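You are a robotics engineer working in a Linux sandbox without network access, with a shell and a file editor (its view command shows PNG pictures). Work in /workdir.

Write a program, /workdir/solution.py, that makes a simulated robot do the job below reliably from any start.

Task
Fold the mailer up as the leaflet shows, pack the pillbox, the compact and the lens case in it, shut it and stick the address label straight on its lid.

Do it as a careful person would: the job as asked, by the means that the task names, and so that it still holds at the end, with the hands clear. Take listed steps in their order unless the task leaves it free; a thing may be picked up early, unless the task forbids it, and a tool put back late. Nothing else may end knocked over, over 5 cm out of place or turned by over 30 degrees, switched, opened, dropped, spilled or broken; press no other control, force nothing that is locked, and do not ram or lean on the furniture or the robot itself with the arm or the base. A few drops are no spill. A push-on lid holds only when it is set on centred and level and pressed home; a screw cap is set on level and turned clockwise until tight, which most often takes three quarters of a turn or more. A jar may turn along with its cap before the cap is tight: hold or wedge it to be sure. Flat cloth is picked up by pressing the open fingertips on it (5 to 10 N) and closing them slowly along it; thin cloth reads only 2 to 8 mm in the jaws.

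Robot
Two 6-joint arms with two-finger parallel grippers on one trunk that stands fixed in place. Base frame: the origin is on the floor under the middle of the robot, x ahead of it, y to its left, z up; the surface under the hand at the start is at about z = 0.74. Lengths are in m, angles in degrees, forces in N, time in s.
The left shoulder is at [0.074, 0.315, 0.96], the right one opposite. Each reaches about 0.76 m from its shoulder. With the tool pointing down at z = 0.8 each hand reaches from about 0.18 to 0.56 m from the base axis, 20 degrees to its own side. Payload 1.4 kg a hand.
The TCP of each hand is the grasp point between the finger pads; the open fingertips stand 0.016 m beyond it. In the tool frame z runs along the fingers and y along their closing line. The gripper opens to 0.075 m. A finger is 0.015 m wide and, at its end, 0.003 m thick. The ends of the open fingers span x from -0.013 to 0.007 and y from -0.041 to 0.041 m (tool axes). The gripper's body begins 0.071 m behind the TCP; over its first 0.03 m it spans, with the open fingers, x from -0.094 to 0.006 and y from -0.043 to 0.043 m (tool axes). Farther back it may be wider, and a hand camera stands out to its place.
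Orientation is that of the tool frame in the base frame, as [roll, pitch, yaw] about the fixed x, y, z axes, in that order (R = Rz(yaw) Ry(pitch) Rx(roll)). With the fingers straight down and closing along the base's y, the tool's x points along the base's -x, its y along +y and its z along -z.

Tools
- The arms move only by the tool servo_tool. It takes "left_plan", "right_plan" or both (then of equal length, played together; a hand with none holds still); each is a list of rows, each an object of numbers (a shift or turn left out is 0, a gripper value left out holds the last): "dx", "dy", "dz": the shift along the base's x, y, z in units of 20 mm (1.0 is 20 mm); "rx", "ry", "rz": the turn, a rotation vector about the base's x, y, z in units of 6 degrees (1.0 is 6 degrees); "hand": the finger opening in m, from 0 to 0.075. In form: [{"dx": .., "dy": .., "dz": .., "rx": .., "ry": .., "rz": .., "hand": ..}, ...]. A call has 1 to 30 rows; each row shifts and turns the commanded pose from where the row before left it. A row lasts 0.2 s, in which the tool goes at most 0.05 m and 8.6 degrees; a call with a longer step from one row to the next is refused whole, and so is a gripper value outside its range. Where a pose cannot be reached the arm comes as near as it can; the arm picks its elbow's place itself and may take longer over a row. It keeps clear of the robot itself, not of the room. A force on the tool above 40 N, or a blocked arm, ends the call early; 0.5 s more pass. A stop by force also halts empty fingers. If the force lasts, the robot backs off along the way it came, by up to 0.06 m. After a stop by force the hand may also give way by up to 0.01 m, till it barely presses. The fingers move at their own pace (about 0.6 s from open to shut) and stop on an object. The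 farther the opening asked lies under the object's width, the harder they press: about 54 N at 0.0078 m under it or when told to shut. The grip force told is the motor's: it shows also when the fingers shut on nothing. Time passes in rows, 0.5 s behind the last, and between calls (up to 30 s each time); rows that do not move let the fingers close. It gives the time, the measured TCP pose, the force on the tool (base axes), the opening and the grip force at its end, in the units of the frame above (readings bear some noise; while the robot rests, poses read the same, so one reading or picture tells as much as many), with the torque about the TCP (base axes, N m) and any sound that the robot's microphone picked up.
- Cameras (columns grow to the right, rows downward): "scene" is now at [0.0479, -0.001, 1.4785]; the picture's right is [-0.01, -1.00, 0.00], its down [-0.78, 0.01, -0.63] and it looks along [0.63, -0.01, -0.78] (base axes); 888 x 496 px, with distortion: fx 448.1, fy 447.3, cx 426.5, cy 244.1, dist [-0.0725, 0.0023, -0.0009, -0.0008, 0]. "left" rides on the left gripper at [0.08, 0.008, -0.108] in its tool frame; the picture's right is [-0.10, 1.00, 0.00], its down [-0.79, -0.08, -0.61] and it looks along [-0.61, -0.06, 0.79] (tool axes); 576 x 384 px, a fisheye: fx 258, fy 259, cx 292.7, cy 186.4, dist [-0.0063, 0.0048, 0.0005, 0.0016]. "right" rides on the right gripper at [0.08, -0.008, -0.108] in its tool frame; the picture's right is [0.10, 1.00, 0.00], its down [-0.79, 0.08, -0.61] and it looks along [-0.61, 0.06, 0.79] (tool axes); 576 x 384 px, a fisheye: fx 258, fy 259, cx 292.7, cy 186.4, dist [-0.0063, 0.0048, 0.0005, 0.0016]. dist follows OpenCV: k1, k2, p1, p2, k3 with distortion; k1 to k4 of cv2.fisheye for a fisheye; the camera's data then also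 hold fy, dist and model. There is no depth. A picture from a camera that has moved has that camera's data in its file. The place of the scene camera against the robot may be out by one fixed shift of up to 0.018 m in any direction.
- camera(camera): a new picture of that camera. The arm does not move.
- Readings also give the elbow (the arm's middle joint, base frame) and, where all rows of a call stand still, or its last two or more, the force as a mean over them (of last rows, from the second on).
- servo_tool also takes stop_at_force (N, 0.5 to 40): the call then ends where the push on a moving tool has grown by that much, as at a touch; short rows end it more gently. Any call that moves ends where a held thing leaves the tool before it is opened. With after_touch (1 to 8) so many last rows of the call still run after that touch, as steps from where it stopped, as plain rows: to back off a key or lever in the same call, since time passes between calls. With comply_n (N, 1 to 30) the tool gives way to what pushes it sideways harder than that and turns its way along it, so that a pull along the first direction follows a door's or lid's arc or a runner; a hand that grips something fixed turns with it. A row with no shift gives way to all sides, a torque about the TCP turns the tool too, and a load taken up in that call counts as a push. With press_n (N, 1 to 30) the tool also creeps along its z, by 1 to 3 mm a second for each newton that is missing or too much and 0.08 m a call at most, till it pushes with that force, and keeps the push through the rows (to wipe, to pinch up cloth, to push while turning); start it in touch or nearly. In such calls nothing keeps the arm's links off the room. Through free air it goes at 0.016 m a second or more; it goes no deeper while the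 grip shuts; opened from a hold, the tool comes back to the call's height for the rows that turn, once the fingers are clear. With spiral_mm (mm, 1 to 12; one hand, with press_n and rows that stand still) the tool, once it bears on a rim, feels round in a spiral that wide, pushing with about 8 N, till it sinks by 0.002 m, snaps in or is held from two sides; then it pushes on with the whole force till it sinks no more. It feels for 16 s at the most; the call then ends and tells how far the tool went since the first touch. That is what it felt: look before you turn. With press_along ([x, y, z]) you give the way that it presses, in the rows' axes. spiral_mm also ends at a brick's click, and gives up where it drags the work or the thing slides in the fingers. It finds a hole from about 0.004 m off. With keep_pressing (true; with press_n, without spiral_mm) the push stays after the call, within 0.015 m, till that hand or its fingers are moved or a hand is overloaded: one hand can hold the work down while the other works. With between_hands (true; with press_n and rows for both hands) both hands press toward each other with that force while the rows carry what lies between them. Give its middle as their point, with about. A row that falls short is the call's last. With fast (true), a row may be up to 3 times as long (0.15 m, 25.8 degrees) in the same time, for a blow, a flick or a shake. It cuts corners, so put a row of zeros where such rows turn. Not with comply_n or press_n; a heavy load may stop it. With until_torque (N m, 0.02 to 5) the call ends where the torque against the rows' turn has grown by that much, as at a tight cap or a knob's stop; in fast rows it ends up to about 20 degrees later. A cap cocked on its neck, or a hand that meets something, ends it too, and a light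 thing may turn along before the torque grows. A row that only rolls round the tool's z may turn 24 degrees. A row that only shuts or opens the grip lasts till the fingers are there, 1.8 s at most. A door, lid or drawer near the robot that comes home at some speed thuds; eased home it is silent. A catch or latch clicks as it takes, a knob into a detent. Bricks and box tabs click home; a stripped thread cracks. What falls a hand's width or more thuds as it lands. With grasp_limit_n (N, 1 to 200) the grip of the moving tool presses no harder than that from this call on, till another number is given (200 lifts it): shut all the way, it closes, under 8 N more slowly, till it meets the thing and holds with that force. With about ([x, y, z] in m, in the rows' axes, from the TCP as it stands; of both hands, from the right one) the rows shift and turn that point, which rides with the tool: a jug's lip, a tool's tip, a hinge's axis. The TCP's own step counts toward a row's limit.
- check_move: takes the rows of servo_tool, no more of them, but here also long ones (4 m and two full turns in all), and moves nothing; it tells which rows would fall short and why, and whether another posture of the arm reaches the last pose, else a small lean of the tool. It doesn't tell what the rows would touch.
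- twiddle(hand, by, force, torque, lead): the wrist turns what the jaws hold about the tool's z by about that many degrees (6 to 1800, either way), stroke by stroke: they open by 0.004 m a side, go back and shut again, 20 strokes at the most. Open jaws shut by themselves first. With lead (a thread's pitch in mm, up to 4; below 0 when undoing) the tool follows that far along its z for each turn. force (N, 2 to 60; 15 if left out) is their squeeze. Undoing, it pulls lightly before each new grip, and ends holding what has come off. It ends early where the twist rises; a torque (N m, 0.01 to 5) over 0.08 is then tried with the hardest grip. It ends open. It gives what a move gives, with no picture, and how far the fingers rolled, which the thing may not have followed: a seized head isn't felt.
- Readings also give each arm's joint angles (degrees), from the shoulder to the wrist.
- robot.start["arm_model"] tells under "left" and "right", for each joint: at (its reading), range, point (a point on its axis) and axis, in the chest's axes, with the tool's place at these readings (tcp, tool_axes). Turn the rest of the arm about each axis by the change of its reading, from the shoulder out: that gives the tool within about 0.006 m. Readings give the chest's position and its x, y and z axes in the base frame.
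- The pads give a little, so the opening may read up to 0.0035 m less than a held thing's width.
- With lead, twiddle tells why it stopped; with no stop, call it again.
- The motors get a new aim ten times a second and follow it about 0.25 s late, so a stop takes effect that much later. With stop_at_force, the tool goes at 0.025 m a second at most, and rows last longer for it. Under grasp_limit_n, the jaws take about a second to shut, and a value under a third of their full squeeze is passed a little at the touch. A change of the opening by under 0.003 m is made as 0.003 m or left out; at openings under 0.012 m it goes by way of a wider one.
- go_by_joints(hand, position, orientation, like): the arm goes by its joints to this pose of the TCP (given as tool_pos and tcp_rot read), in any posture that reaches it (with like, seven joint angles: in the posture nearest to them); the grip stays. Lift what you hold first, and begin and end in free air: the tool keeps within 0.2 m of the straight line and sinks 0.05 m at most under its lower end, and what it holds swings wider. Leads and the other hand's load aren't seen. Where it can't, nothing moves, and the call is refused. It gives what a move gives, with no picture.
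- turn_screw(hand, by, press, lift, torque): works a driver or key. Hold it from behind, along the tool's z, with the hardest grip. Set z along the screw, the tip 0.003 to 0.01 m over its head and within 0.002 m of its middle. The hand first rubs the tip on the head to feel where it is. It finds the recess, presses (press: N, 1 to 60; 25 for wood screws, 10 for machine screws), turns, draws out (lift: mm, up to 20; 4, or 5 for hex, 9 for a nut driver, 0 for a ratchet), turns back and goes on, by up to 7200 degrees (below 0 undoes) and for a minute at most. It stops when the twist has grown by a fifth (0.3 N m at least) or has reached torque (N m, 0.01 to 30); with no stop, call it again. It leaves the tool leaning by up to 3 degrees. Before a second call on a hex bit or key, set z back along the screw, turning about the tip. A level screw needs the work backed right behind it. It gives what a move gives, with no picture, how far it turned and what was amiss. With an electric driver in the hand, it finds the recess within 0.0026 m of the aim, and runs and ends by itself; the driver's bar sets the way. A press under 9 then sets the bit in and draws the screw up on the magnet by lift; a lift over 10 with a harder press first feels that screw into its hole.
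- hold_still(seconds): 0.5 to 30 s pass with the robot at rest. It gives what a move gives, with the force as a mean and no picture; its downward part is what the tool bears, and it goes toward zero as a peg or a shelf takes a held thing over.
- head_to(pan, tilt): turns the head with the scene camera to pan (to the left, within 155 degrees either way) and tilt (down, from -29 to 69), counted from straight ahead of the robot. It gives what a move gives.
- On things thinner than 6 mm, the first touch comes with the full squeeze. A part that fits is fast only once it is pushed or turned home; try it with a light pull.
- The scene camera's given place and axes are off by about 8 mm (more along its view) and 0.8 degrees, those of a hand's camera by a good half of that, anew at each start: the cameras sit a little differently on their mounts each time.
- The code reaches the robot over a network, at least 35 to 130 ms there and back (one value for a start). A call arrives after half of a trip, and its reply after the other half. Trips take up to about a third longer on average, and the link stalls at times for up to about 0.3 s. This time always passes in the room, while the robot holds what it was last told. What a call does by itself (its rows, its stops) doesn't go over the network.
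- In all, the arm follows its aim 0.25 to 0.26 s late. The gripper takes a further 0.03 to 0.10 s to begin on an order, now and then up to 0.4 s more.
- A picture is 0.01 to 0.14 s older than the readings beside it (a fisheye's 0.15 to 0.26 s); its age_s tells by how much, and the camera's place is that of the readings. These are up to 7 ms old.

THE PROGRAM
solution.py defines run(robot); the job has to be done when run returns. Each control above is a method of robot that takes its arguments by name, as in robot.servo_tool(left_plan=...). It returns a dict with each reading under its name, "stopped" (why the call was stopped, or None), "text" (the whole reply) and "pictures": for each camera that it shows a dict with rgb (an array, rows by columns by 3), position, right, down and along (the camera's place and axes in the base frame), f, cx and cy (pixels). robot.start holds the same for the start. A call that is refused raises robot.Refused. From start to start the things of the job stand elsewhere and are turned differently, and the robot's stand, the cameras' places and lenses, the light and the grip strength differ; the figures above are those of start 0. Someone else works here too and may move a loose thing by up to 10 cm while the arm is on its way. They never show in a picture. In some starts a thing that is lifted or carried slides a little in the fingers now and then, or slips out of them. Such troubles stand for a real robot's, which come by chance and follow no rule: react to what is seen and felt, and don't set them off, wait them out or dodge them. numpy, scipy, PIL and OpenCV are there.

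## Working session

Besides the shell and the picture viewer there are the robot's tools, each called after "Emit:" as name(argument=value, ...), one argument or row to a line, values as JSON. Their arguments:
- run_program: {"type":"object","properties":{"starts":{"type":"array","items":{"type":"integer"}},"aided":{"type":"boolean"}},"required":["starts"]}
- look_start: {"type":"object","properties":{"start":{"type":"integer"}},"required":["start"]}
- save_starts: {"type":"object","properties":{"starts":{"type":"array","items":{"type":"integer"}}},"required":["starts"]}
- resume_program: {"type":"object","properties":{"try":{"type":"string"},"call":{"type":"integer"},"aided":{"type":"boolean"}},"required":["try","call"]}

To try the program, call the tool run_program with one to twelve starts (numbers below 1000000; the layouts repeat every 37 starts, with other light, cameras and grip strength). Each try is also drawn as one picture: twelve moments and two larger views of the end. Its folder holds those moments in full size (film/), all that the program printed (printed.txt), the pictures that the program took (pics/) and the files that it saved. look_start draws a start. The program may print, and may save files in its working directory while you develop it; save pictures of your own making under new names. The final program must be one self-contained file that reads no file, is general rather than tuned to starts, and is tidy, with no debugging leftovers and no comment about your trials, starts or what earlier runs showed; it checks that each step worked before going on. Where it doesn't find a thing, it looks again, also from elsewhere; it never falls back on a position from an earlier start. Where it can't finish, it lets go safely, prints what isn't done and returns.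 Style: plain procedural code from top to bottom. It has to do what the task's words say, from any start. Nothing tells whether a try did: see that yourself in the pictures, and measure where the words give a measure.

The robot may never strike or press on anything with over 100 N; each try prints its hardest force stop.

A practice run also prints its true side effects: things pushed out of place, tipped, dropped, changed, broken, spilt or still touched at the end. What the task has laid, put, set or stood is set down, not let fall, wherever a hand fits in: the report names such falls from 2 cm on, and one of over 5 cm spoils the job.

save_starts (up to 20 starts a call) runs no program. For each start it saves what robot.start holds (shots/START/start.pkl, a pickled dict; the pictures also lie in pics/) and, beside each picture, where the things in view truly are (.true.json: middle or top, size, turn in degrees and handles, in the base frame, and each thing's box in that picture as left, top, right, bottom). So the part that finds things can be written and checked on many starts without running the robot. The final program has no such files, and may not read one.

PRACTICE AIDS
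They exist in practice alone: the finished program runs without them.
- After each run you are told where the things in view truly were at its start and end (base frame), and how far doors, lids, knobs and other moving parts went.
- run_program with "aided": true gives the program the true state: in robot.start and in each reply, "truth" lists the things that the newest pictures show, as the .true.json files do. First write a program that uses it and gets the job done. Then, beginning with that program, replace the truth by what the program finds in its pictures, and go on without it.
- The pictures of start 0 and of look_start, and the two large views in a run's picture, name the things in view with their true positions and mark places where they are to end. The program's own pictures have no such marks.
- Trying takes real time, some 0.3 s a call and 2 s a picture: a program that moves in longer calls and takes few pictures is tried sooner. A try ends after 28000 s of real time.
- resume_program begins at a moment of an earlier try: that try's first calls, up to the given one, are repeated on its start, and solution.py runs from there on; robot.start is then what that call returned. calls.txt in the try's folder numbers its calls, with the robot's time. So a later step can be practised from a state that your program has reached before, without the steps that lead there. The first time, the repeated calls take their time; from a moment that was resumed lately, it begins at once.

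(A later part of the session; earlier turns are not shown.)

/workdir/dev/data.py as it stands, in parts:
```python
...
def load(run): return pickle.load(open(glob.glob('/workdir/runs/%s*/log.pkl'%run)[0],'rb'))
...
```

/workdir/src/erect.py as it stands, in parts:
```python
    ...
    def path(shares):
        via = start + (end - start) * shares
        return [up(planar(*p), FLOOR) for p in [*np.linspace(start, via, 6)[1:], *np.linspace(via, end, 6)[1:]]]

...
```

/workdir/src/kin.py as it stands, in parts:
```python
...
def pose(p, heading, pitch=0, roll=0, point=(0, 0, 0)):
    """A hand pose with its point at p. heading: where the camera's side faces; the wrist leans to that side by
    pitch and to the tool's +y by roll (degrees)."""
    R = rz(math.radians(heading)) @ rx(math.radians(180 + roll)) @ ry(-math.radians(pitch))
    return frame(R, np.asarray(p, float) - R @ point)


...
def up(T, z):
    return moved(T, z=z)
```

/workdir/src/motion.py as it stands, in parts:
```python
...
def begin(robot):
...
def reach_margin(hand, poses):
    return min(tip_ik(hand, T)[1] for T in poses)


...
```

```bash
cd /workdir/dev; cat act.py data.py tf.py fake.py geo.py tc.py b.sh l.sh last.sh show.py mont.py; ls ../runs | tail -20; ls ../runs/072*
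```

```text
def floor_at(th): return about((0.0565,0,0),ry(np.radians(th)))
def wall(a): return panel_frames({'front':a})['front']
def up(T,z): return frame(None,(0,0,z))@T
def wait(t): S['reply']=S['robot'].hold_still(seconds=t)
def hold(h,T,force=18,high=0.08):
    move(**{h:[(up(T,high),0.0),up(T,0.016)]});settle(h)
    move(**{h:[T,(None,None,(0,0,-force))]},speed=0.03)
def let_go(h,high=0.09):
    unload(h);move(**{h:[up(wanted(h),0.01),up(wanted(h),high)]})
def pry(h,E,heading,pitch,L=0.063,shut=True):
    s=1 if heading==270 else -1;w=0.075;d=E[:3,0]
    def f(z,roll,x,w=w): return E@pose((x,0,z),heading,pitch,s*roll,(0.005,-s*w/2,0))
    x=-L-0.003+w
    move(**{h:[(f(0.1,2,x),w),f(0.012,2,x)]});settle(h)
    move(**{h:f(0.002,2,x)},speed=0.015)
    move(**{h:[(None,None,d*1.5+(0,0,-10)),(None,None,d*3+(0,0,-22))]},rest=2)
    for stage in range(2):
        squeeze(h,13,1,0.045)
        g=S['reply'][h+'_gripper_width'];x=(inv(E)@where(h)@(0.005,-s*g/2,0,1))[0];note('squeezed',g,'inner at %.1f'%(x*1000))
        move(**{h:[(f(0.002,roll,x,g),None,d*1+(0,0,-22)) for roll in (-5,-15,-28,-36,-43)]},speed=0.06,rest=2)
        g=S['reply'][h+'_gripper_width'];note('rolled',g,(inv(E)@where(h)@(0.005,-s*g/2,0,1))[:3]*1000);look('rolled',h)
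        move(**{h:[(f(0.002,-43,x),w,d*1.5+(0,0,-12))]},options=dict(grasp_limit_n=200))
        if stage and not shut:
            unload(h);move(**{h:[f(0.02,-40,x+0.01),f(0.1,-10,x)]});return
        move(**{h:[f(0.002,roll,x+0.002) for roll in (-28,-15)]+[(f(0.002,0,x+0.002),None,d*2+(0,0,-22 if stage==0 else -3))]},speed=0.12);look('back',h)
    a=26;D=L*math.sin(math.radians(a))-0.002;keys=[]
    for t in np.radians(np.linspace(a,90,7)):
        g=D/math.tan(t)+0.003/math.sin(t)
        keys.append((E@pose((-L*math.cos(t)-0.0015,0,L*math.sin(t)-D),heading,pitch,0,(0.005,s*g/2,0)),g if t<1.55 else 0.0,(0,0,-2.5,*(0.2*E[:3,1]))))
    move(**{h:keys},speed=0.05,rest=2);tell6('shut',h);look('shut',h)
def key(B,th,al,f=0,m=0,c=0):
    T=B@floor_at(th)@wall(al)@S['G']
    F=B[:3,:3]@ry(np.radians(th))@(c,0,f)
    M=B[:3,1]*m+np.cross(apply(B@floor_at(th),(-0.0565,-0.02,0))-apply(T,(0,0,-TIP)),F)
    return (T,None,np.r_[F,M])
def relax(h,g=None):
    H=S[h];unload(h);H['way']=np.zeros(6);H['want']=joints(h)
    send({h:[(H['want'],H['grip'],NO_PUSH)]*3})
    if g is not None: send({h:[(H['want'],g,NO_PUSH)]*3},grasp_limit_n=200)
def ratchet(h,E,heading,pitch,L=0.063,enough=0.05):
    s=1 if heading==270 else -1;w=0.075;d=E[:3,0]
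    def f(z,roll,x,w=w): return E@pose((x,0,z),heading,pitch,s*roll,(0.005,-s*w/2,0))
    x=-L-0.004+w
    move(**{h:[(f(0.1,2,x),w),f(0.012,2,x)]})
    for stage in range(4):
        settle(h,tries=2)
        move(**{h:f(0.002,2,x)},speed=0.02)
        move(**{h:[(None,None,d*1.5+(0,0,-10)),(None,None,d*3+(0,0,-22))]},rest=2)
        squeeze(h,13,1,0.042)
        g=S['reply'][h+'_gripper_width'];x=(inv(E)@where(h)@(0.005,-s*g/2,0,1))[0];note('squeezed',g,'inner at %.1f'%(x*1000))
        move(**{h:[(f(0.002,roll,x,g),None,d*1+(0,0,-22)) for roll in (-5,-15,-28,-36,-43)]},speed=0.06,rest=6)
        look('rolled',h)
        move(**{h:[(f(0.002,-43,x),w,(0,0,-10))]},options=dict(grasp_limit_n=200))
        done=g-x<enough
        x=0.004
        move(**{h:[(f(0.008,-38,x),None,NO_PUSH)]+([f(0.1,-10,x)] if done else [f(0.01,-20,x),f(0.008,2,x)])});look('back',h)
        if done: return
def show(tag,h,c=None):
    snap(c or h,tag);t={x['name'][7:]:x.get('now') for x in LOG[-1]['truth']}
    note('>>',tag,'z %.1f'%((inv(S['box'])@where(h))[2,3]*1000),S['reply'][h+'_ft_force'],S['reply'][h+'_gripper_width'],S['reply'][h+'_grip_force'],[t.get(k) for k in (h+' outer wall',h+' wall top',h+' inner wall','front wall','back wall')])
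def strip(B,h,X,z,pitch,g=None,f=0):
    T=B@pose((X,SIDE[h]*0.0845,z),180,pitch,0);F=np.array((0,0,-f))
    return (T,g,np.r_[F,np.cross(T[:3,:3]@(0.006,0,-0.071),F)])
# dev only: collect pictures with truth from the runs
import pickle,glob,sys,numpy as np
SHORT={'front wall':'front','back wall':'back','lid':'lid','tuck flap':'tuck'}
for _s in ('left','right'):
    for a,b in (('front ear','front ear'),('back ear','back ear'),('lid wing','wing'),('outer wall','outer'),('wall top','top'),('inner wall','inner')): SHORT[_s+' '+a]=_s+' '+b
def load(run): return pickle.load(open(glob.glob('/workdir/runs/%s*/log.pkl'%run)[0],'rb'))
def angles(e): return {SHORT[t['name'][7:]]:t['now'] for t in e['truth'] or [] if t['name'][7:] in SHORT and 'now' in t}
import sys,time,json,glob;sys.path.append('/workdir/dev')
from data import *
from mont import mont
for f in ['kin','cam','model','motion','flat','card']: exec(open(f'/workdir/dev/{f}.py').read())
np.set_printoptions(precision=2,suppress=True,linewidth=200)
LAY=pickle.load(open('/workdir/dev/lay.pkl','rb'))
class R: pass
def start(i):
    r=R();r.start=pickle.load(open('/workdir/shots/%d/start.pkl'%i,'rb'));begin(r);return r.start['pictures']['scene']
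import pickle,sys
exec(open('solution.py').read())
B=frame(rz(np.radians(1)),(0.463,0.016,0.7415))
for h,s in SIDE.items():
  for p,head,tilt,tow in [((-0.04,0.08,0.15),150,0,0),((-0.0,0.03,0.08),150,10,150),((-0.03,0.02,0.07),80,25,140),((0.02,0.0,0.07),130,35,130),((-0.06,-0.03,0.07),220,15,150),((0.03,0.07,0.07),180,25,90),((-0.07,0.03,0.08),130,10,240)]:
    q,m=tip_ik(h,B@lean((p[0],p[1]*s,p[2]),head*s,tilt,tow*s));print(h,np.degrees(q),round(m,2))
# dev only: shapes of the hands, clearances, drawing
import pickle,sys
for f in ['kin','cam','model','motion']: exec(open(f'/workdir/dev/{f}.py').read())
from scipy.spatial import ConvexHull,cKDTree
np.set_printoptions(precision=1,suppress=True,linewidth=200)
def pose(p,heading,pitch=0,roll=0,point=(0,0,0)):
    R=rz(math.radians(heading))@rx(math.pi+math.radians(roll))@ry(-math.radians(pitch))
    return frame(R,np.asarray(p,float)-R@point)
def boxv(lo,hi): return np.array([[x,y,z] for x in (lo[0],hi[0]) for y in (lo[1],hi[1]) for z in (lo[2],hi[2])],float)
def cyl(a,b,r,n=10):
    a,b=np.array(a,float),np.array(b,float);d=unit(b-a);u=unit(np.cross(d,(0.3,0.5,0.81)));v=np.cross(d,u)
    c=np.array([u*math.cos(t)+v*math.sin(t) for t in np.arange(n)*2*np.pi/n])*r
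    return np.r_[a+c,b+c]
PROFILE=[(-0.003,0),(-0.013,-0.016),(-0.03,-0.036),(-0.052,-0.056),(-0.09,-0.076),(-0.094,-0.087)]
def hand_parts(g):
    P={}
    for s in (1,-1):
        for k,(a,b) in enumerate(zip(PROFILE,PROFILE[1:])):
            P['f%s%d'%('+' if s>0 else '-',k)]=np.array([(x,s*(g/2+t),z) for xm,z in (a,b) for x in (xm,0.007) for t in (0,min(0.003-0.32*z,0.027))])
    P['rail']=boxv((-0.094,-0.048,-0.116),(0.006,0.048,-0.087))
    P['motor']=cyl((-0.044,0,-0.116),(-0.044,0,-0.16),0.03)
    P['cam']=boxv((0.066,-0.02,-0.142),(0.098,0.02,-0.112))
    P['bar']=cyl((-0.02,0,-0.135),(0.075,0,-0.135),0.008,6)
    return P
def arm_parts(h,T,g):
    q,m=tip_ik(h,T);L=links(h,q)
    P={k:apply(T,v) for k,v in hand_parts(g).items()}
    P['j5']=apply(L[4],cyl((-0.04,0,0),(0.033,0,0),0.031))
    P['m5']=apply(L[3],boxv((-0.092,-0.03,0.035),(-0.035,0.03,0.104)))
    P['l4']=apply(L[3],np.r_[boxv((-0.03,-0.03,-0.02),(0.02,0.03,0.025)),boxv((-0.07,-0.03,0.035),(-0.035,0.03,0.04))])
    P['j4']=apply(L[3],cyl((0,-0.04,0),(0,0.04,0),0.035))
    P['fore']=apply(L[2],cyl((-0.06,0,0.02),(-0.06,0,0.245),0.036))
    P['upper']=apply(L[1],cyl((0,0,0),(0,0,0.264),0.045))
    return P,q,m
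def card_parts(B,angles):
    F=panel_frames(angles)
    return {n:apply(B@F[n],[(x,y,z) for x,y in v[3] for z in (-0.0015,0.0015)]) for n,v in PANELS.items()}
def gjk(A,Bv):
    """distance between two convex hulls (0 if they overlap), Frank-Wolfe with exact line search"""
    v=A.mean(0)-Bv.mean(0);lo=0
    for _ in range(60):
        w=A[np.argmin(A@v)]-Bv[np.argmax(Bv@v)];n=np.linalg.norm(v)
        if n<1e-4: return 0.0
        lo=max(lo,w@v/n)
        if n-lo<4e-4: break
        d=w-v;v=v+d*min(1,-(v@d)/(d@d))
    return (lo+np.linalg.norm(v))/2 if lo>0 else 0.0
def nearest(P,Q,n=1,skip=()):
    out=[]
    sp={k:(v.mean(0),np.linalg.norm(v-v.mean(0),axis=1).max()) for k,v in P.items()}
    sq={k:(v.mean(0),np.linalg.norm(v-v.mean(0),axis=1).max()) for k,v in Q.items()}
    c=sorted((np.linalg.norm(sp[a][0]-sq[b][0])-sp[a][1]-sq[b][1],a,b) for a in P for b in Q if a not in skip and b not in skip)
    for lo,a,b in c:
        if len(out)>=n and lo>out[n-1][0]/1000: break
        out.append((round(float(gjk(P[a],Q[b]))*1000,1),a,b));out.sort()
    return out[:n]
def draw(groups,eye,at,size=(480,360),f=900,tag=''):
    """groups: list of (parts,colour). z-buffer by painter on small triangles."""
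    z=unit(np.array(at,float)-eye);x=unit(np.cross(z,(0,0,1)) if abs(z[2])<0.999 else (0,-1,0));R=np.c_[x,np.cross(z,x),z]
    W,Hh=size;img=np.full((Hh,W,3),235,np.uint8);zb=np.full((Hh,W),9.0);yy,xx=np.mgrid[:Hh,:W]
    for parts,col in groups:
        for v in parts.values():
            c=(v-eye)@R;uv=c[:,:2]/c[:,2:]*f+(W/2,Hh/2);hull=ConvexHull(c)
            for s,e in zip(hull.simplices,hull.equations):
                if e[3]<=0: continue
                t=uv[s];x0,y0=np.clip(np.floor(t.min(0)).astype(int),0,size);x1,y1=np.clip(np.ceil(t.max(0)).astype(int)+1,0,size)
                if x1<=x0 or y1<=y0: continue
                m=np.zeros((y1-y0,x1-x0),np.uint8);cv2.fillConvexPoly(m,np.round((t-(x0,y0))*16).astype(np.int32),1,shift=4)
                d=-e[3]/(e[0]*(xx[y0:y1,x0:x1]-W/2)/f+e[1]*(yy[y0:y1,x0:x1]-Hh/2)/f+e[2]-1e-12)
                k=(m>0)&(d<zb[y0:y1,x0:x1])&(d>c[:,2].min()-0.005)
                zb[y0:y1,x0:x1][k]=d[k];img[y0:y1,x0:x1][k]=np.array(col)*(0.45+0.55*abs(e[:3]@unit((0.3,0.6,0.75))))
    cv2.putText(img,tag,(3,14),0,0.5,(0,0,0),1)
    return img
import sys,time;sys.path.append('/workdir/dev')
from data import *
for f in ['kin','cam','model','motion','flat','card']: exec(open(f'/workdir/dev/{f}.py').read())
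np.set_printoptions(precision=1,suppress=True,linewidth=200)
def overlay(pic,C,B,A,hidden,tag=''):
    u,v=project(pic,C,apply(B,(0.03,0,0.05))).astype(int);u=np.clip(u,140,740);v=np.clip(v,100,390);k=2
    im=pic['rgb'][...,::-1].copy();im[hidden>0]=im[hidden>0]//2+(60,0,0)
    im=cv2.resize(im[v-100:v+100,u-140:u+140],None,fx=k,fy=k,interpolation=cv2.INTER_CUBIC)
    P,_,cut,_=card_edges(A,apply(inv(B),C[:3,3]))
    for p,c in zip(project(pic,C,apply(B,P)),cut):
        q=((p-(u-140,v-100)+0.5)*k-0.5).round().astype(int)
        if 0<=q[0]<im.shape[1] and 0<=q[1]<im.shape[0]: im[q[1],q[0]]=(0,255,0) if c>0.5 else (0,0,255)
    cv2.putText(im,tag,(3,14),0,0.5,(0,255,255),1);return im
if __name__=='__main__':
    from mont import mont
    s=pickle.load(open('/workdir/shots/0/start.pkl','rb'));pic=s['pictures']['scene']
    B0=frame(rz(np.radians(1)),(0.4555,0.020,0.7415))
    X,n,part,info=fit_blank(pic,inv(cam_pose(pic))@B0);C=B0@inv(X);print(n,part,(C[:3,3]-cam_pose(pic)[:3,3])*1000,np.degrees(rotvec(C[:3,:3]@cam_pose(pic)[:3,:3].T)))
    ims=[]
    BOX={'front':89,'back':90}
    for h in SIDE: BOX.update({h+' '+k:90 for k in ('front ear','back ear','outer','top','inner')})
    cases=(('028',8,{},dict(front=(30,100))),('032',11,{'back':70,'front':80},dict(back=(40,100),front=(50,110))),
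      ('048',7,{'back':70,'front':100},{'back':(40,100),'front':(60,125),'left front ear':(-70,20),'right front ear':(-70,20)}),
      ('048',25,{'back':67,'front':100,'left front ear':-42,'right front ear':-42,'left inner':45,'right inner':45},{'left inner':(0,80),'right inner':(0,80),'back':(40,100),'front':(60,125)}),
      ('050',8,{'back':67,'front':100,'left inner':49,'right inner':49,**{h+e:90 for h in SIDE for e in (' front ear',' back ear')}},{'back':(40,100),'front':(60,125),**{h+e:(30,120) for h in SIDE for e in (' front ear',' back ear')}}),
      ('056',2,{**BOX,'left outer':0,'left top':0,'left inner':48},{'left inner':(0,80),'back':(70,100),'front':(70,110),'right outer':(40,95)}),
      ('059',7,BOX,{'lid':(-20,20),'left outer':(40,95),'right outer':(40,95)}),('061',16,BOX,{'lid':(-20,20),'tuck':(-20,20)}),
      ('062',8,{**BOX,'left wing':85},{'left wing':(0,120),'right wing':(-10,120),'lid':(-20,20)}),('062',15,{**BOX,'left wing':85,'right wing':85},{'left wing':(0,120),'right wing':(0,120),'lid':(-20,20)}),
      ('066',16,{**BOX,'left wing':89,'right wing':89,'tuck':90,'lid':90},{'lid':(60,93)}),('071',0,{**BOX,'left wing':89,'right wing':89,'tuck':90,'lid':90},{}))
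    rng=np.random.default_rng(0)
    for r,i,A0,free in cases:
        e=load(r)[i];S.update(e['S'],reply=e['r']);pic=e['pic']
        m=[t for t in e['truth'] if t['name']=='mailer'][0]
        G=frame(rz(np.radians(m['yaw']+90)),[m['centre'][0]-0.0075,m['centre'][1]+0.004,0.7415])
        hidden=arms_in(pic,C);far=len(sys.argv)>1
        t=time.time();B,A,q=fit_card(pic,C,G@planar(*rng.uniform(-1,1,3)*((0.07,0.07,20) if far else (0.01,0.01,4))),A0,free,hidden,0.11 if far else 0.016);D=inv(G)@B;T=angles(e)
        print(r,i,'%.1fs q %.2f'%(time.time()-t,q),D[:2,3]*1000,'%.1f'%np.degrees(rotvec(D[:3,:3])[2]),{k:(round(A[k],1),T.get(k)) for k in free})
        ims.append(overlay(pic,C,B,A,hidden,r))
    mont(ims,3,'/tmp/a.png',1.0)
cd /workdir; cat dev/kin.py dev/cam.py dev/model.py dev/tips.py dev/motion.py dev/flat.py dev/dbg.py "$@" > solution.py; python3 -m py_compile solution.py
cd /workdir; R=$(ls -td runs/*/ | head -1); echo $R; cat $R/log.txt | tail -${1:-60} | cut -c1-${2:-170}
grep hold_still $R/calls.txt | tail -4 | tr "\n" ";"
# usage: last.sh firstpic lastpic cols scale  (montage of LOG pictures of the newest run)
rm -f /tmp/a.png; cd /workdir; R=$(ls -td runs/*/ | head -1); python3 dev/show.py $R "$@"
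import sys,pickle,cv2,numpy as np
sys.path.append('/workdir/dev');from mont import mont
L=pickle.load(open(sys.argv[1]+'/log.pkl','rb'))
idx=eval(sys.argv[2]) if len(sys.argv)>2 else range(len(L))
ims=[]
for i in idx:
    if i>=len(L): break
    e=L[i];im=e['pic']['rgb'][...,::-1]
    if e['cam']!='scene': im=im[::-1,::-1]
    else:
        for f in ['kin','cam']: exec(open(f'/workdir/dev/{f}.py').read())
        B=e['S'].get('box')
        if B is not None:
            u,v=project(e['pic'],cam_pose(e['pic']),apply(B,(0.03,0,0.04))).astype(int)
            u=int(np.clip(u,144,888-144));v=int(np.clip(v,96,496-96))
            im=cv2.resize(im[v-96:v+96,u-144:u+144],None,fx=2,fy=2,interpolation=cv2.INTER_CUBIC)
        else: im=cv2.resize(im,(576,322))
    im=im.copy();cv2.putText(im,f"{i%len(L)} {e['cam']} {e['tag']}",(3,14),0,0.55,(0,255,255),1);ims.append(im)
mont(ims,int(sys.argv[3]) if len(sys.argv)>3 else 3,'/tmp/a.png',float(sys.argv[4]) if len(sys.argv)>4 else 0.8)
import sys,cv2,numpy as np
def mont(ims,cols,out,scale=1.0):
    ims=[cv2.resize(i,None,fx=scale,fy=scale,interpolation=cv2.INTER_CUBIC if scale>1 else cv2.INTER_AREA) if scale!=1 else i for i in ims]
    H=max(i.shape[0] for i in ims);W=max(i.shape[1] for i in ims)
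    rows=(len(ims)+cols-1)//cols
    m=np.zeros((rows*H,cols*W,3),np.uint8)
    for k,i in enumerate(ims): m[k//cols*H:k//cols*H+i.shape[0],k%cols*W:k%cols*W+i.shape[1]]=i
    cv2.imwrite(out,m)
if __name__=='__main__':
    ims=[]
    for f in sys.argv[3:]:
        i=cv2.imread(f)
        if 'left' in f or 'right' in f: i=i[::-1,::-1].copy()
        cv2.putText(i,f.split('/')[-1][:-4],(3,14),0,0.5,(0,255,255),1); ims.append(i)
    mont(ims,int(sys.argv[1]),'/tmp/a.png',float(sys.argv[2]))
058_start0
059_start0
060_start0
061_start0
062_start0
063_start0
064_start0
065_start0
066_start0
067_start0
068_start0
069_start0
070_start0
071_start0
072_start1
072_start2
072_start3
072_start4
072_start5
072_start6
../runs/072_start1:
film
film.png
log.pkl
pics
printed.txt
solution.py

../runs/072_start2:
calls.txt
film
film.png
log.pkl
log.txt
pics
printed.txt
solution.py

../runs/072_start3:
calls.txt
film
film.png
log.pkl
log.txt
pics
printed.txt
solution.py

../runs/072_start4:
film
film.png
log.pkl
pics
printed.txt
solution.py

../runs/072_start5:
calls.txt
film
film.png
log.pkl
log.txt
pics
printed.txt
solution.py

../runs/072_start6:
calls.txt
film
film.png
log.pkl
log.txt
pics
printed.txt
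solution.py
```

View /workdir/start0/pics/000_scene.png

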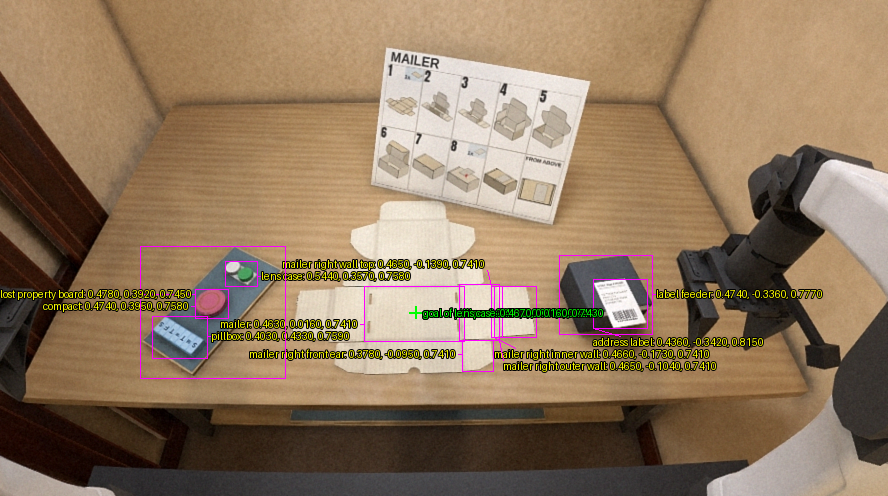

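```bash
cd /workdir; ls runs/071_start0/pics | head -20; tail -8 runs/071_start0/calls.txt; cat runs/071_start0/log.txt | tail -30 | cut -c1-200; cat runs/070_start0/log.txt | tail -40 | cut -c1-200; python3 - <<'E'
import pickle
L=pickle.load(open('/workdir/dev/lay.pkl','rb'))
print(type(L),len(L)); 
x=L[0]
print(type(x))
for k,v in (x.items() if isinstance(x,dict) else enumerate(x)): print(k,str(v)[:260])
E
```

```text
749_scene.json
749_scene.png
754_left.json
754_left.png
755_right.json
755_right.png
757_left.json
757_left.png
758_right.json
758_right.png
761_left.json
761_left.png
762_right.json
762_right.png
766_left.json
766_left.png
767_right.json
767_right.png
772_left.json
772_left.png
702 1057.4 s camera
703 1059.0 s servo_tool
704 1059.1 s camera
705 1059.2 s camera
706 1061.1 s servo_tool
707 1061.2 s camera
708 1061.3 s camera
709 1062.5 s servo_tool
1041 lay right at [  6.6 -18.7 111.5] off [ 0.5 -0.7  3.1] rot [ 0.1 -0.2 -0.3] bias [0. 0. 0. 0. 0. 0.] g 0.0003
1041   pic 3 left lay 47 | 
1041   pic 4 right lay 47 | 
1041 >> lay 47 [0.442, -0.023, 0.835] -91.0 43 [0.804, 0.866] 0.0003 [0.9, -0.1, 4.3]
1043 lay right at [  0.3 -19.4 104.7] off [ 0.4 -1.4  3.3] rot [-0.  -0.1 -0.2] bias [0. 0. 0. 0. 0. 0.] g 0.0003
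1044 lay right at [ -4.4 -18.6  94.6] off [ 0.9 -0.6  1.9] rot [ 0.1 -0.1 -0.3] bias [0. 0. 0. 0. 0. 0.] g 0.0003
1044   pic 5 left lay 28 | 
1044   pic 6 right lay 28 | 
1044 >> lay 28 [0.436, -0.023, 0.827] -91.0 27 [0.805, 0.849] 0.0003 [0.9, -0.2, 4.2]
1046 lay right at [ -7.8 -18.9  84.9] off [ 0.6 -0.9  1.9] rot [-0.  -0.1 -0.3] bias [0. 0. 0. 0. 0. 0.] g 0.0003
1047 lay right at [ -9.4 -18.8  75.4] off [ 0.1 -0.8  2.6] rot [-0.1  0.  -0.4] bias [0. 0. 0. 0. 0. 0.] g 0.0003
1048 lay right at [ -9.1 -18.6  72.7] off [ 0.1 -0.6  5. ] rot [ 0.2 -0.3 -0.4] bias [0. 0. 0. 0. 0. 0.] g 0.0003
1048   pic 7 left lay 3 |  ([0.418, -0.003, 0.741], 0.0, 0)
1048   pic 8 right lay 3 | rfe=90
1048 >> lay 3 [0.434, -0.023, 0.816] -91.0 0 [0.806, 0.827] 0.0003 [-2.5, -2.2, 5.6]
1054   pic 9 left pressed | l=91 tf=88
1054   pic 10 right pressed | 
1054 >> pressed [0.434, -0.023, 0.814] -91.0 2 [0.804, 0.825] 0.0003 [-1.0, -2.1, 4.0]
1056 MARK laid 1055.7
1057   pic 11 left opened | 
1057   pic 12 right opened | 
1057 >> opened [0.434, -0.023, 0.814] -91.0 2 [0.804, 0.824] 0.0115 [-1.7, -1.4, -3.9]
1059   pic 13 left 20 | 
1059   pic 14 right 20 | 
1059 >> 20 [0.431, -0.023, 0.807] -91.0 2 [0.804, 0.81] 0.0115 [5.1, 7.6, -3.5]
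1061   pic 15 left 45 | 
1061   pic 16 right 45 | 
1061 >> 45 [0.43, -0.023, 0.805] -91.0 2 [0.804, 0.807] 0.0115 [4.1, 7.2, -4.1]
1062 SAID right hand out of reach, approached as far as the arm can: row 3 (row 3: the arm would meet the other arm; short by 0.015 m and 4.0 degrees)
1062 FAILED right hand out of reach, approached as far as the arm can: r
1029   pic 0 scene  | rwt=92 l=90 tf=90 fw=89 rlw=89 riw=87 row=90 lwt=88 llw=89 liw=91 low=90
1036 SAID right hand out of reach, approached as far as the arm can: row 12 (row 12: the arm would meet the other arm; short by 0.006 m and 0.0 degrees)
1036 FAILED right hand out of reach, approached as far as the arm can: r
<class 'dict'> 37
<class 'dict'>
mailer {'name': 'mailer', 'centre': [0.463, 0.016, 0.741], 'size': [0.176, 0.113, 0.003], 'yaw': -89.0, 'tilt': 0, 'foot_top_z': [0.74, 0.743], 'box': [76, 198, 143, 242]}
pillbox {'name': 'pillbox', 'centre': [0.403, 0.433, 0.759], 'size': [0.098, 0.032, 0.018], 'yaw': 62.0, 'tilt': 0, 'foot_top_z': [0.75, 0.768], 'box': [233, 175, 291, 210]}
mailer inside {'name': 'mailer inside', 'top': [0.467, 0.016, 0.743], 'size': [0.132, 0.086], 'yaw': -89.0}
compact {'name': 'compact', 'centre': [0.474, 0.395, 0.758], 'size': [0.056, 0.056, 0.017], 'yaw': 62.0, 'tilt': 0, 'foot_top_z': [0.75, 0.767], 'box': [236, 211, 265, 235]}
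lens case {'name': 'lens case', 'centre': [0.544, 0.357, 0.758], 'size': [0.062, 0.03, 0.017], 'yaw': 62.0, 'tilt': 0, 'foot_top_z': [0.75, 0.767], 'box': [230, 238, 256, 257]}
address label {'name': 'address label', 'centre': [0.436, -0.342, 0.815], 'size': [0.06, 0.09, 0.0], 'yaw': -82.0, 'tilt': 0, 'foot_top_z': [0.814, 0.816], 'box': [12, 218, 36, 244]}
label feeder {'name': 'label feeder', 'centre': [0.474, -0.336, 0.777], 'size': [0.12, 0.118, 0.075], 'yaw': -82.0, 'tilt': 0, 'foot_top_z': [0.74, 0.815], 'box': [14, 207, 64, 261]}
mailer right inner wall {'name': 'mailer right inner wall', 'centre': [0.466, -0.173, 0.741], 'handles': [[0.466, -0.197, 0.741]], 'moves': 'turns', 'axis': [-1.0, -0.01, 0.0], 'pivot': [0.465, -0.142, 0.741], 'now': 0.0, 'shut_open': [90.0, 0.0], 'box': [54, 206, 83, 237]}
mailer right wall top {'name': 'mailer right wall top', 'centre': [0.465, -0.139, 0.741], 'moves': 'turns', 'axis': [-1.0, -0.01, 0.0], 'pivot': [0.465, -0.136, 0.741], 'now': 0.0, 'shut_open': [90.0, 0.0], 'box': [63, 207, 84, 236]}
mailer right front ear {'name': 'mailer right front ear', 'centre': [0.378, -0.095, 0.741], 'handles': [[0.382, -0.115, 0.741]], 'moves': 'turns', 'axis': [-1.0, -0.01, 0.0], 'pivot': [0.376, -0.07, 0.741], 'now': -0.0, 'shut_open': [90.0, 0.0], 'box': [59, 185, 76, 206]}
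lost property board {'name': 'lost property board', 'centre': [0.478, 0.392, 0.745], 'size': [0.13, 0.25, 0.01], 'yaw': 62.0, 'tilt': 0, 'foot_top_z': [0.74, 0.75], 'box': [230, 158, 306, 264]}
mailer right outer wall {'name': 'mailer right outer wall', 'centre': [0.465, -0.104, 0.741], 'moves': 'turns', 'axis': [-1.0, -0.01, 0.0], 'pivot': [0.464, -0.073, 0.741], 'now': -0.0, 'shut_open': [90.0, 0.0], 'box': [64, 204, 98, 239]}
```

```bash
cd /workdir; cat > dev/sl.py <<'E'
# dev only: load the src modules
import sys,pickle,json,glob,time
sys.path.append('/workdir/dev')
from mont import mont
ORDER=['kin','cam','model','tips','motion','flat','card','things','look','erect','pack','shut','label','main']
import os
for _f in ORDER:
    if os.path.exists(f'/workdir/src/{_f}.py'): exec(compile(open(f'/workdir/src/{_f}.py').read(),f'/workdir/src/{_f}.py','exec'))
np.set_printoptions(precision=1,suppress=True,linewidth=200)
LAY=pickle.load(open('/workdir/dev/lay.pkl','rb'))
def note(*a): pass
class R: pass
def start(i):
    r=R();r.start=pickle.load(open('/workdir/shots/%d/start.pkl'%i,'rb'));begin(r);return r.start['pictures']['scene']
E
cat > /tmp/t.py <<'E'
exec(open('/workdir/dev/sl.py').read())
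for i in range(37):
    out=[]
    for n in ('pillbox','compact','lens case'):
        t=LAY[i][n];c=np.array(t['centre']);y=t['yaw']
        best=[]
        for turn in ((0,180) if n=='pillbox' else (0,180,90,270) if n=='lens case' else range(0,360,20)):
            for p in (26,20,14,32,38,42,0,-10,-20):
                for r in (0,4,-4,8,-8,12,-12,16,-16,20,-20,25,-25):
                    T=pose((c[0],c[1],0.7545),y+turn,p,r,(0.002,0,0))
                    m=reach_margin('left',[T,up(T,0.06)])
                    if m>0.04: best.append((abs(p-26)/12+abs(r)/6+(1.5 if n=='lens case' and turn%180 else 0),(y+turn)%360,p,r,'L' if n=='lens case' and turn%180 else ''))
        b=min(best) if best else None
        out.append('%s d%.2f %s'%(n[:4],np.hypot(c[0]-0.06,c[1]-0.3),b and b[1:]))
    b=LAY[i]['lost property board']
    print(i,' | '.join(out),'| yaws',[LAY[i][n]['yaw']-b['yaw'] for n in ('pillbox','compact','lens case')])
E
python3 /tmp/t.py
```

```text
0 pill d0.37 (242.0, 26, 0, '') | comp d0.42 (102.0, 26, 0, '') | lens d0.49 (242.0, 26, 0, '') | yaws [0.0, 0.0, 0.0]
1 pill d0.51 (98.0, 26, 0, '') | comp d0.43 (78.0, 26, 0, '') | lens d0.35 (98.0, 26, 0, '') | yaws [0.0, 0.0, 0.0]Traceback (most recent call last):
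  File "/tmp/t.py", line 15, in <module>
    b=LAY[i]['lost property board']
      ~~~~~~^^^^^^^^^^^^^^^^^^^^^^^
KeyError: 'lost property board'
```

```bash
cd /workdir; python3 - <<'E'
import pickle,collections
L=pickle.load(open('/workdir/dev/lay.pkl','rb'))
print(collections.Counter(k for x in L.values() for k in x))
E
sed -i "s/    b=LAY\[i\]\['lost property board'\]/    b=LAY[i]['pillbox']/" /tmp/t.py; python3 /tmp/t.py
```

```text
Counter({'mailer': 37, 'pillbox': 37, 'mailer inside': 37, 'lens case': 37, 'address label': 37, 'compact': 36, 'mailer right wall top': 33, 'mailer right outer wall': 32, 'mailer right inner wall': 31, 'mailer right front ear': 31, 'mailer front wall': 25, 'mailer left front ear': 23, 'mailer left outer wall': 22, 'mailer back wall': 22, 'mailer right back ear': 21, 'mailer left wall top': 19, 'lost property board': 18, 'label feeder': 16, 'mailer left inner wall': 15, 'mailer left back ear': 9, 'mailer right lid wing': 8, 'mailer left lid wing': 4, 'mailer lid': 4, 'mailer tuck flap': 3})
0 pill d0.37 (242.0, 26, 0, '') | comp d0.42 (102.0, 26, 0, '') | lens d0.49 (242.0, 26, 0, '') | yaws [0.0, 0.0, 0.0]
1 pill d0.51 (98.0, 26, 0, '') | comp d0.43 (78.0, 26, 0, '') | lens d0.35 (98.0, 26, 0, '') | yaws [0.0, 0.0, 0.0]
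2 pill d0.59 (192.0, 32, 0, '') | comp d0.59 (192.0, 26, 0, '') | lens d0.60 (192.0, 32, 0, '') | yaws [0.0, 0.0, 0.0]
3 pill d0.38 (258.0, 26, 0, '') | comp d0.46 (78.0, 26, 0, '') | lens d0.54 (258.0, 32, 0, '') | yaws [0.0, 0.0, 0.0]
4 pill d0.47 (139.0, 26, 0, '') | comp d0.51 (79.0, 26, 0, '') | lens d0.55 (139.0, 26, 0, '') | yaws [0.0, 0.0, 0.0]
5 pill d0.48 (214.0, 26, 0, '') | comp d0.43 (74.0, 26, 0, '') | lens d0.40 (214.0, 26, 0, '') | yaws [0.0, 0.0, 0.0]
6 pill d0.46 (166.0, 26, 0, '') | comp d0.41 (106.0, 26, 0, '') | lens d0.37 (166.0, 26, 0, '') | yaws [0.0, 0.0, 0.0]
7 pill d0.57 (193.0, 26, 0, '') | comp d0.55 (133.0, 26, 0, '') | lens d0.54 (193.0, 26, 0, '') | yaws [0.0, 0.0, 0.0]
8 pill d0.58 (196.0, 26, 0, '') | comp d0.58 (176.0, 26, 0, '') | lens d0.60 (196.0, 32, 0, '') | yaws [0.0, 0.0, 0.0]
9 pill d0.56 (146.0, 26, 0, '') | comp d0.51 (106.0, 26, 0, '') | lens d0.47 (146.0, 26, 0, '') | yaws [0.0, 0.0, 0.0]
10 pill d0.54 (170.0, 26, 0, '') | comp d0.52 (110.0, 26, 0, '') | lens d0.52 (170.0, 26, 0, '') | yaws [0.0, 0.0, 0.0]
11 pill d0.45 (117.0, 26, 0, '') | comp d0.53 (117.0, 26, 0, '') | lens d0.60 (207.0, 32, 0, 'L') | yaws [0.0, 0.0, 0.0]
12 pill d0.45 (187.0, 26, 0, '') | comp d0.44 (87.0, 26, 0, '') | lens d0.44 (187.0, 26, 0, '') | yaws [0.0, 0.0, 0.0]
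13 pill d0.53 (272.0, 26, 0, '') | comp d0.45 (92.0, 26, 0, '') | lens d0.38 (272.0, 26, 0, '') | yaws [0.0, 0.0, 0.0]
14 pill d0.55 (135.0, 26, 0, '') | comp d0.48 (95.0, 26, 0, '') | lens d0.42 (135.0, 26, 0, '') | yaws [0.0, 0.0, 0.0]
15 pill d0.56 (157.0, 26, 0, '') | comp d0.51 (97.0, 26, 0, '') | lens d0.47 (157.0, 26, 0, '') | yaws [0.0, 0.0, 0.0]
16 pill d0.32 (240.0, 26, 0, '') | comp d0.39 (80.0, 26, 0, '') | lens d0.46 (240.0, 26, 0, '') | yaws [0.0, 0.0, 0.0]Traceback (most recent call last):
  File "/tmp/t.py", line 5, in <module>
    t=LAY[i][n];c=np.array(t['centre']);y=t['yaw']
      ~~~~~~^^^
KeyError: 'compact'
```

```bash
cd /workdir; sed -i "s/        t=LAY\[i\]\[n\];/        t=LAY[i].get(n,LAY[i]['pillbox']);/; s/for i in range(37)/for i in range(17,37)/; s/,'| yaws'.*/)/" /tmp/t.py; python3 /tmp/t.py
```

```text
17 pill d0.62 (212.0, 38, 0, '') | comp d0.62 (152.0, 38, 0, '') | lens d0.54 (212.0, 26, 0, '')
18 pill d0.50 (255.0, 26, 0, '') | comp d0.43 (95.0, 26, 0, '') | lens d0.35 (255.0, 26, 0, '')
19 pill d0.54 (135.0, 26, 0, '') | comp d0.48 (75.0, 26, 0, '') | lens d0.43 (135.0, 26, 0, '')
20 pill d0.45 (209.0, 26, 0, '') | comp d0.50 (89.0, 26, 0, '') | lens d0.55 (209.0, 26, 0, '')
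21 pill d0.55 (237.0, 32, 0, '') | comp d0.48 (77.0, 26, 0, '') | lens d0.42 (237.0, 26, 0, '')
22 pill d0.42 (175.0, 26, 0, '') | comp d0.43 (95.0, 26, 0, '') | lens d0.46 (175.0, 26, 0, '')
23 pill d0.53 (154.0, 26, 0, '') | comp d0.47 (94.0, 26, 0, '') | lens d0.43 (154.0, 26, 0, '')
24 pill d0.40 (118.0, 26, 0, '') | comp d0.47 (78.0, 26, 0, '') | lens d0.53 (118.0, 26, 0, '')
25 pill d0.31 (101.0, 26, 0, '') | comp d0.38 (81.0, 26, 0, '') | lens d0.46 (101.0, 26, 0, '')
26 pill d0.36 (252.0, 26, 0, '') | comp d0.41 (112.0, 26, 0, '') | lens d0.48 (252.0, 26, 0, '')
27 pill d0.49 (261.0, 26, 0, '') | comp d0.56 (141.0, 26, 0, '') | lens d0.64 (171.0, 38, 0, 'L')
28 pill d0.40 (257.0, 26, 0, '') | comp d0.33 (97.0, 26, 0, '') | lens d0.26 (257.0, 26, 0, '')
29 pill d0.54 (206.0, 26, 0, '') | comp d0.52 (106.0, 26, 0, '') | lens d0.50 (206.0, 26, 0, '')
30 pill d0.59 (193.0, 32, 0, '') | comp d0.57 (153.0, 26, 0, '') | lens d0.56 (193.0, 26, 0, '')
31 pill d0.47 (217.0, 26, 0, '') | comp d0.43 (97.0, 26, 0, '') | lens d0.42 (217.0, 26, 0, '')
32 pill d0.57 (105.0, 32, -8, '') | comp d0.49 (85.0, 26, 0, '') | lens d0.41 (105.0, 26, 0, '')
33 pill d0.41 (113.0, 26, 0, '') | comp d0.49 (113.0, 26, 0, '') | lens d0.57 (203.0, 26, 0, 'L')
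34 pill d0.43 (246.0, 26, 0, '') | comp d0.50 (106.0, 26, 0, '') | lens d0.57 (246.0, 32, 4, '')
35 pill d0.43 (199.0, 26, 0, '') | comp d0.42 (99.0, 26, 0, '') | lens d0.42 (199.0, 26, 0, '')
36 pill d0.43 (90.0, 26, 0, '') | comp d0.51 (110.0, 26, 0, '') | lens d0.59 (180.0, 26, 0, 'L')
```

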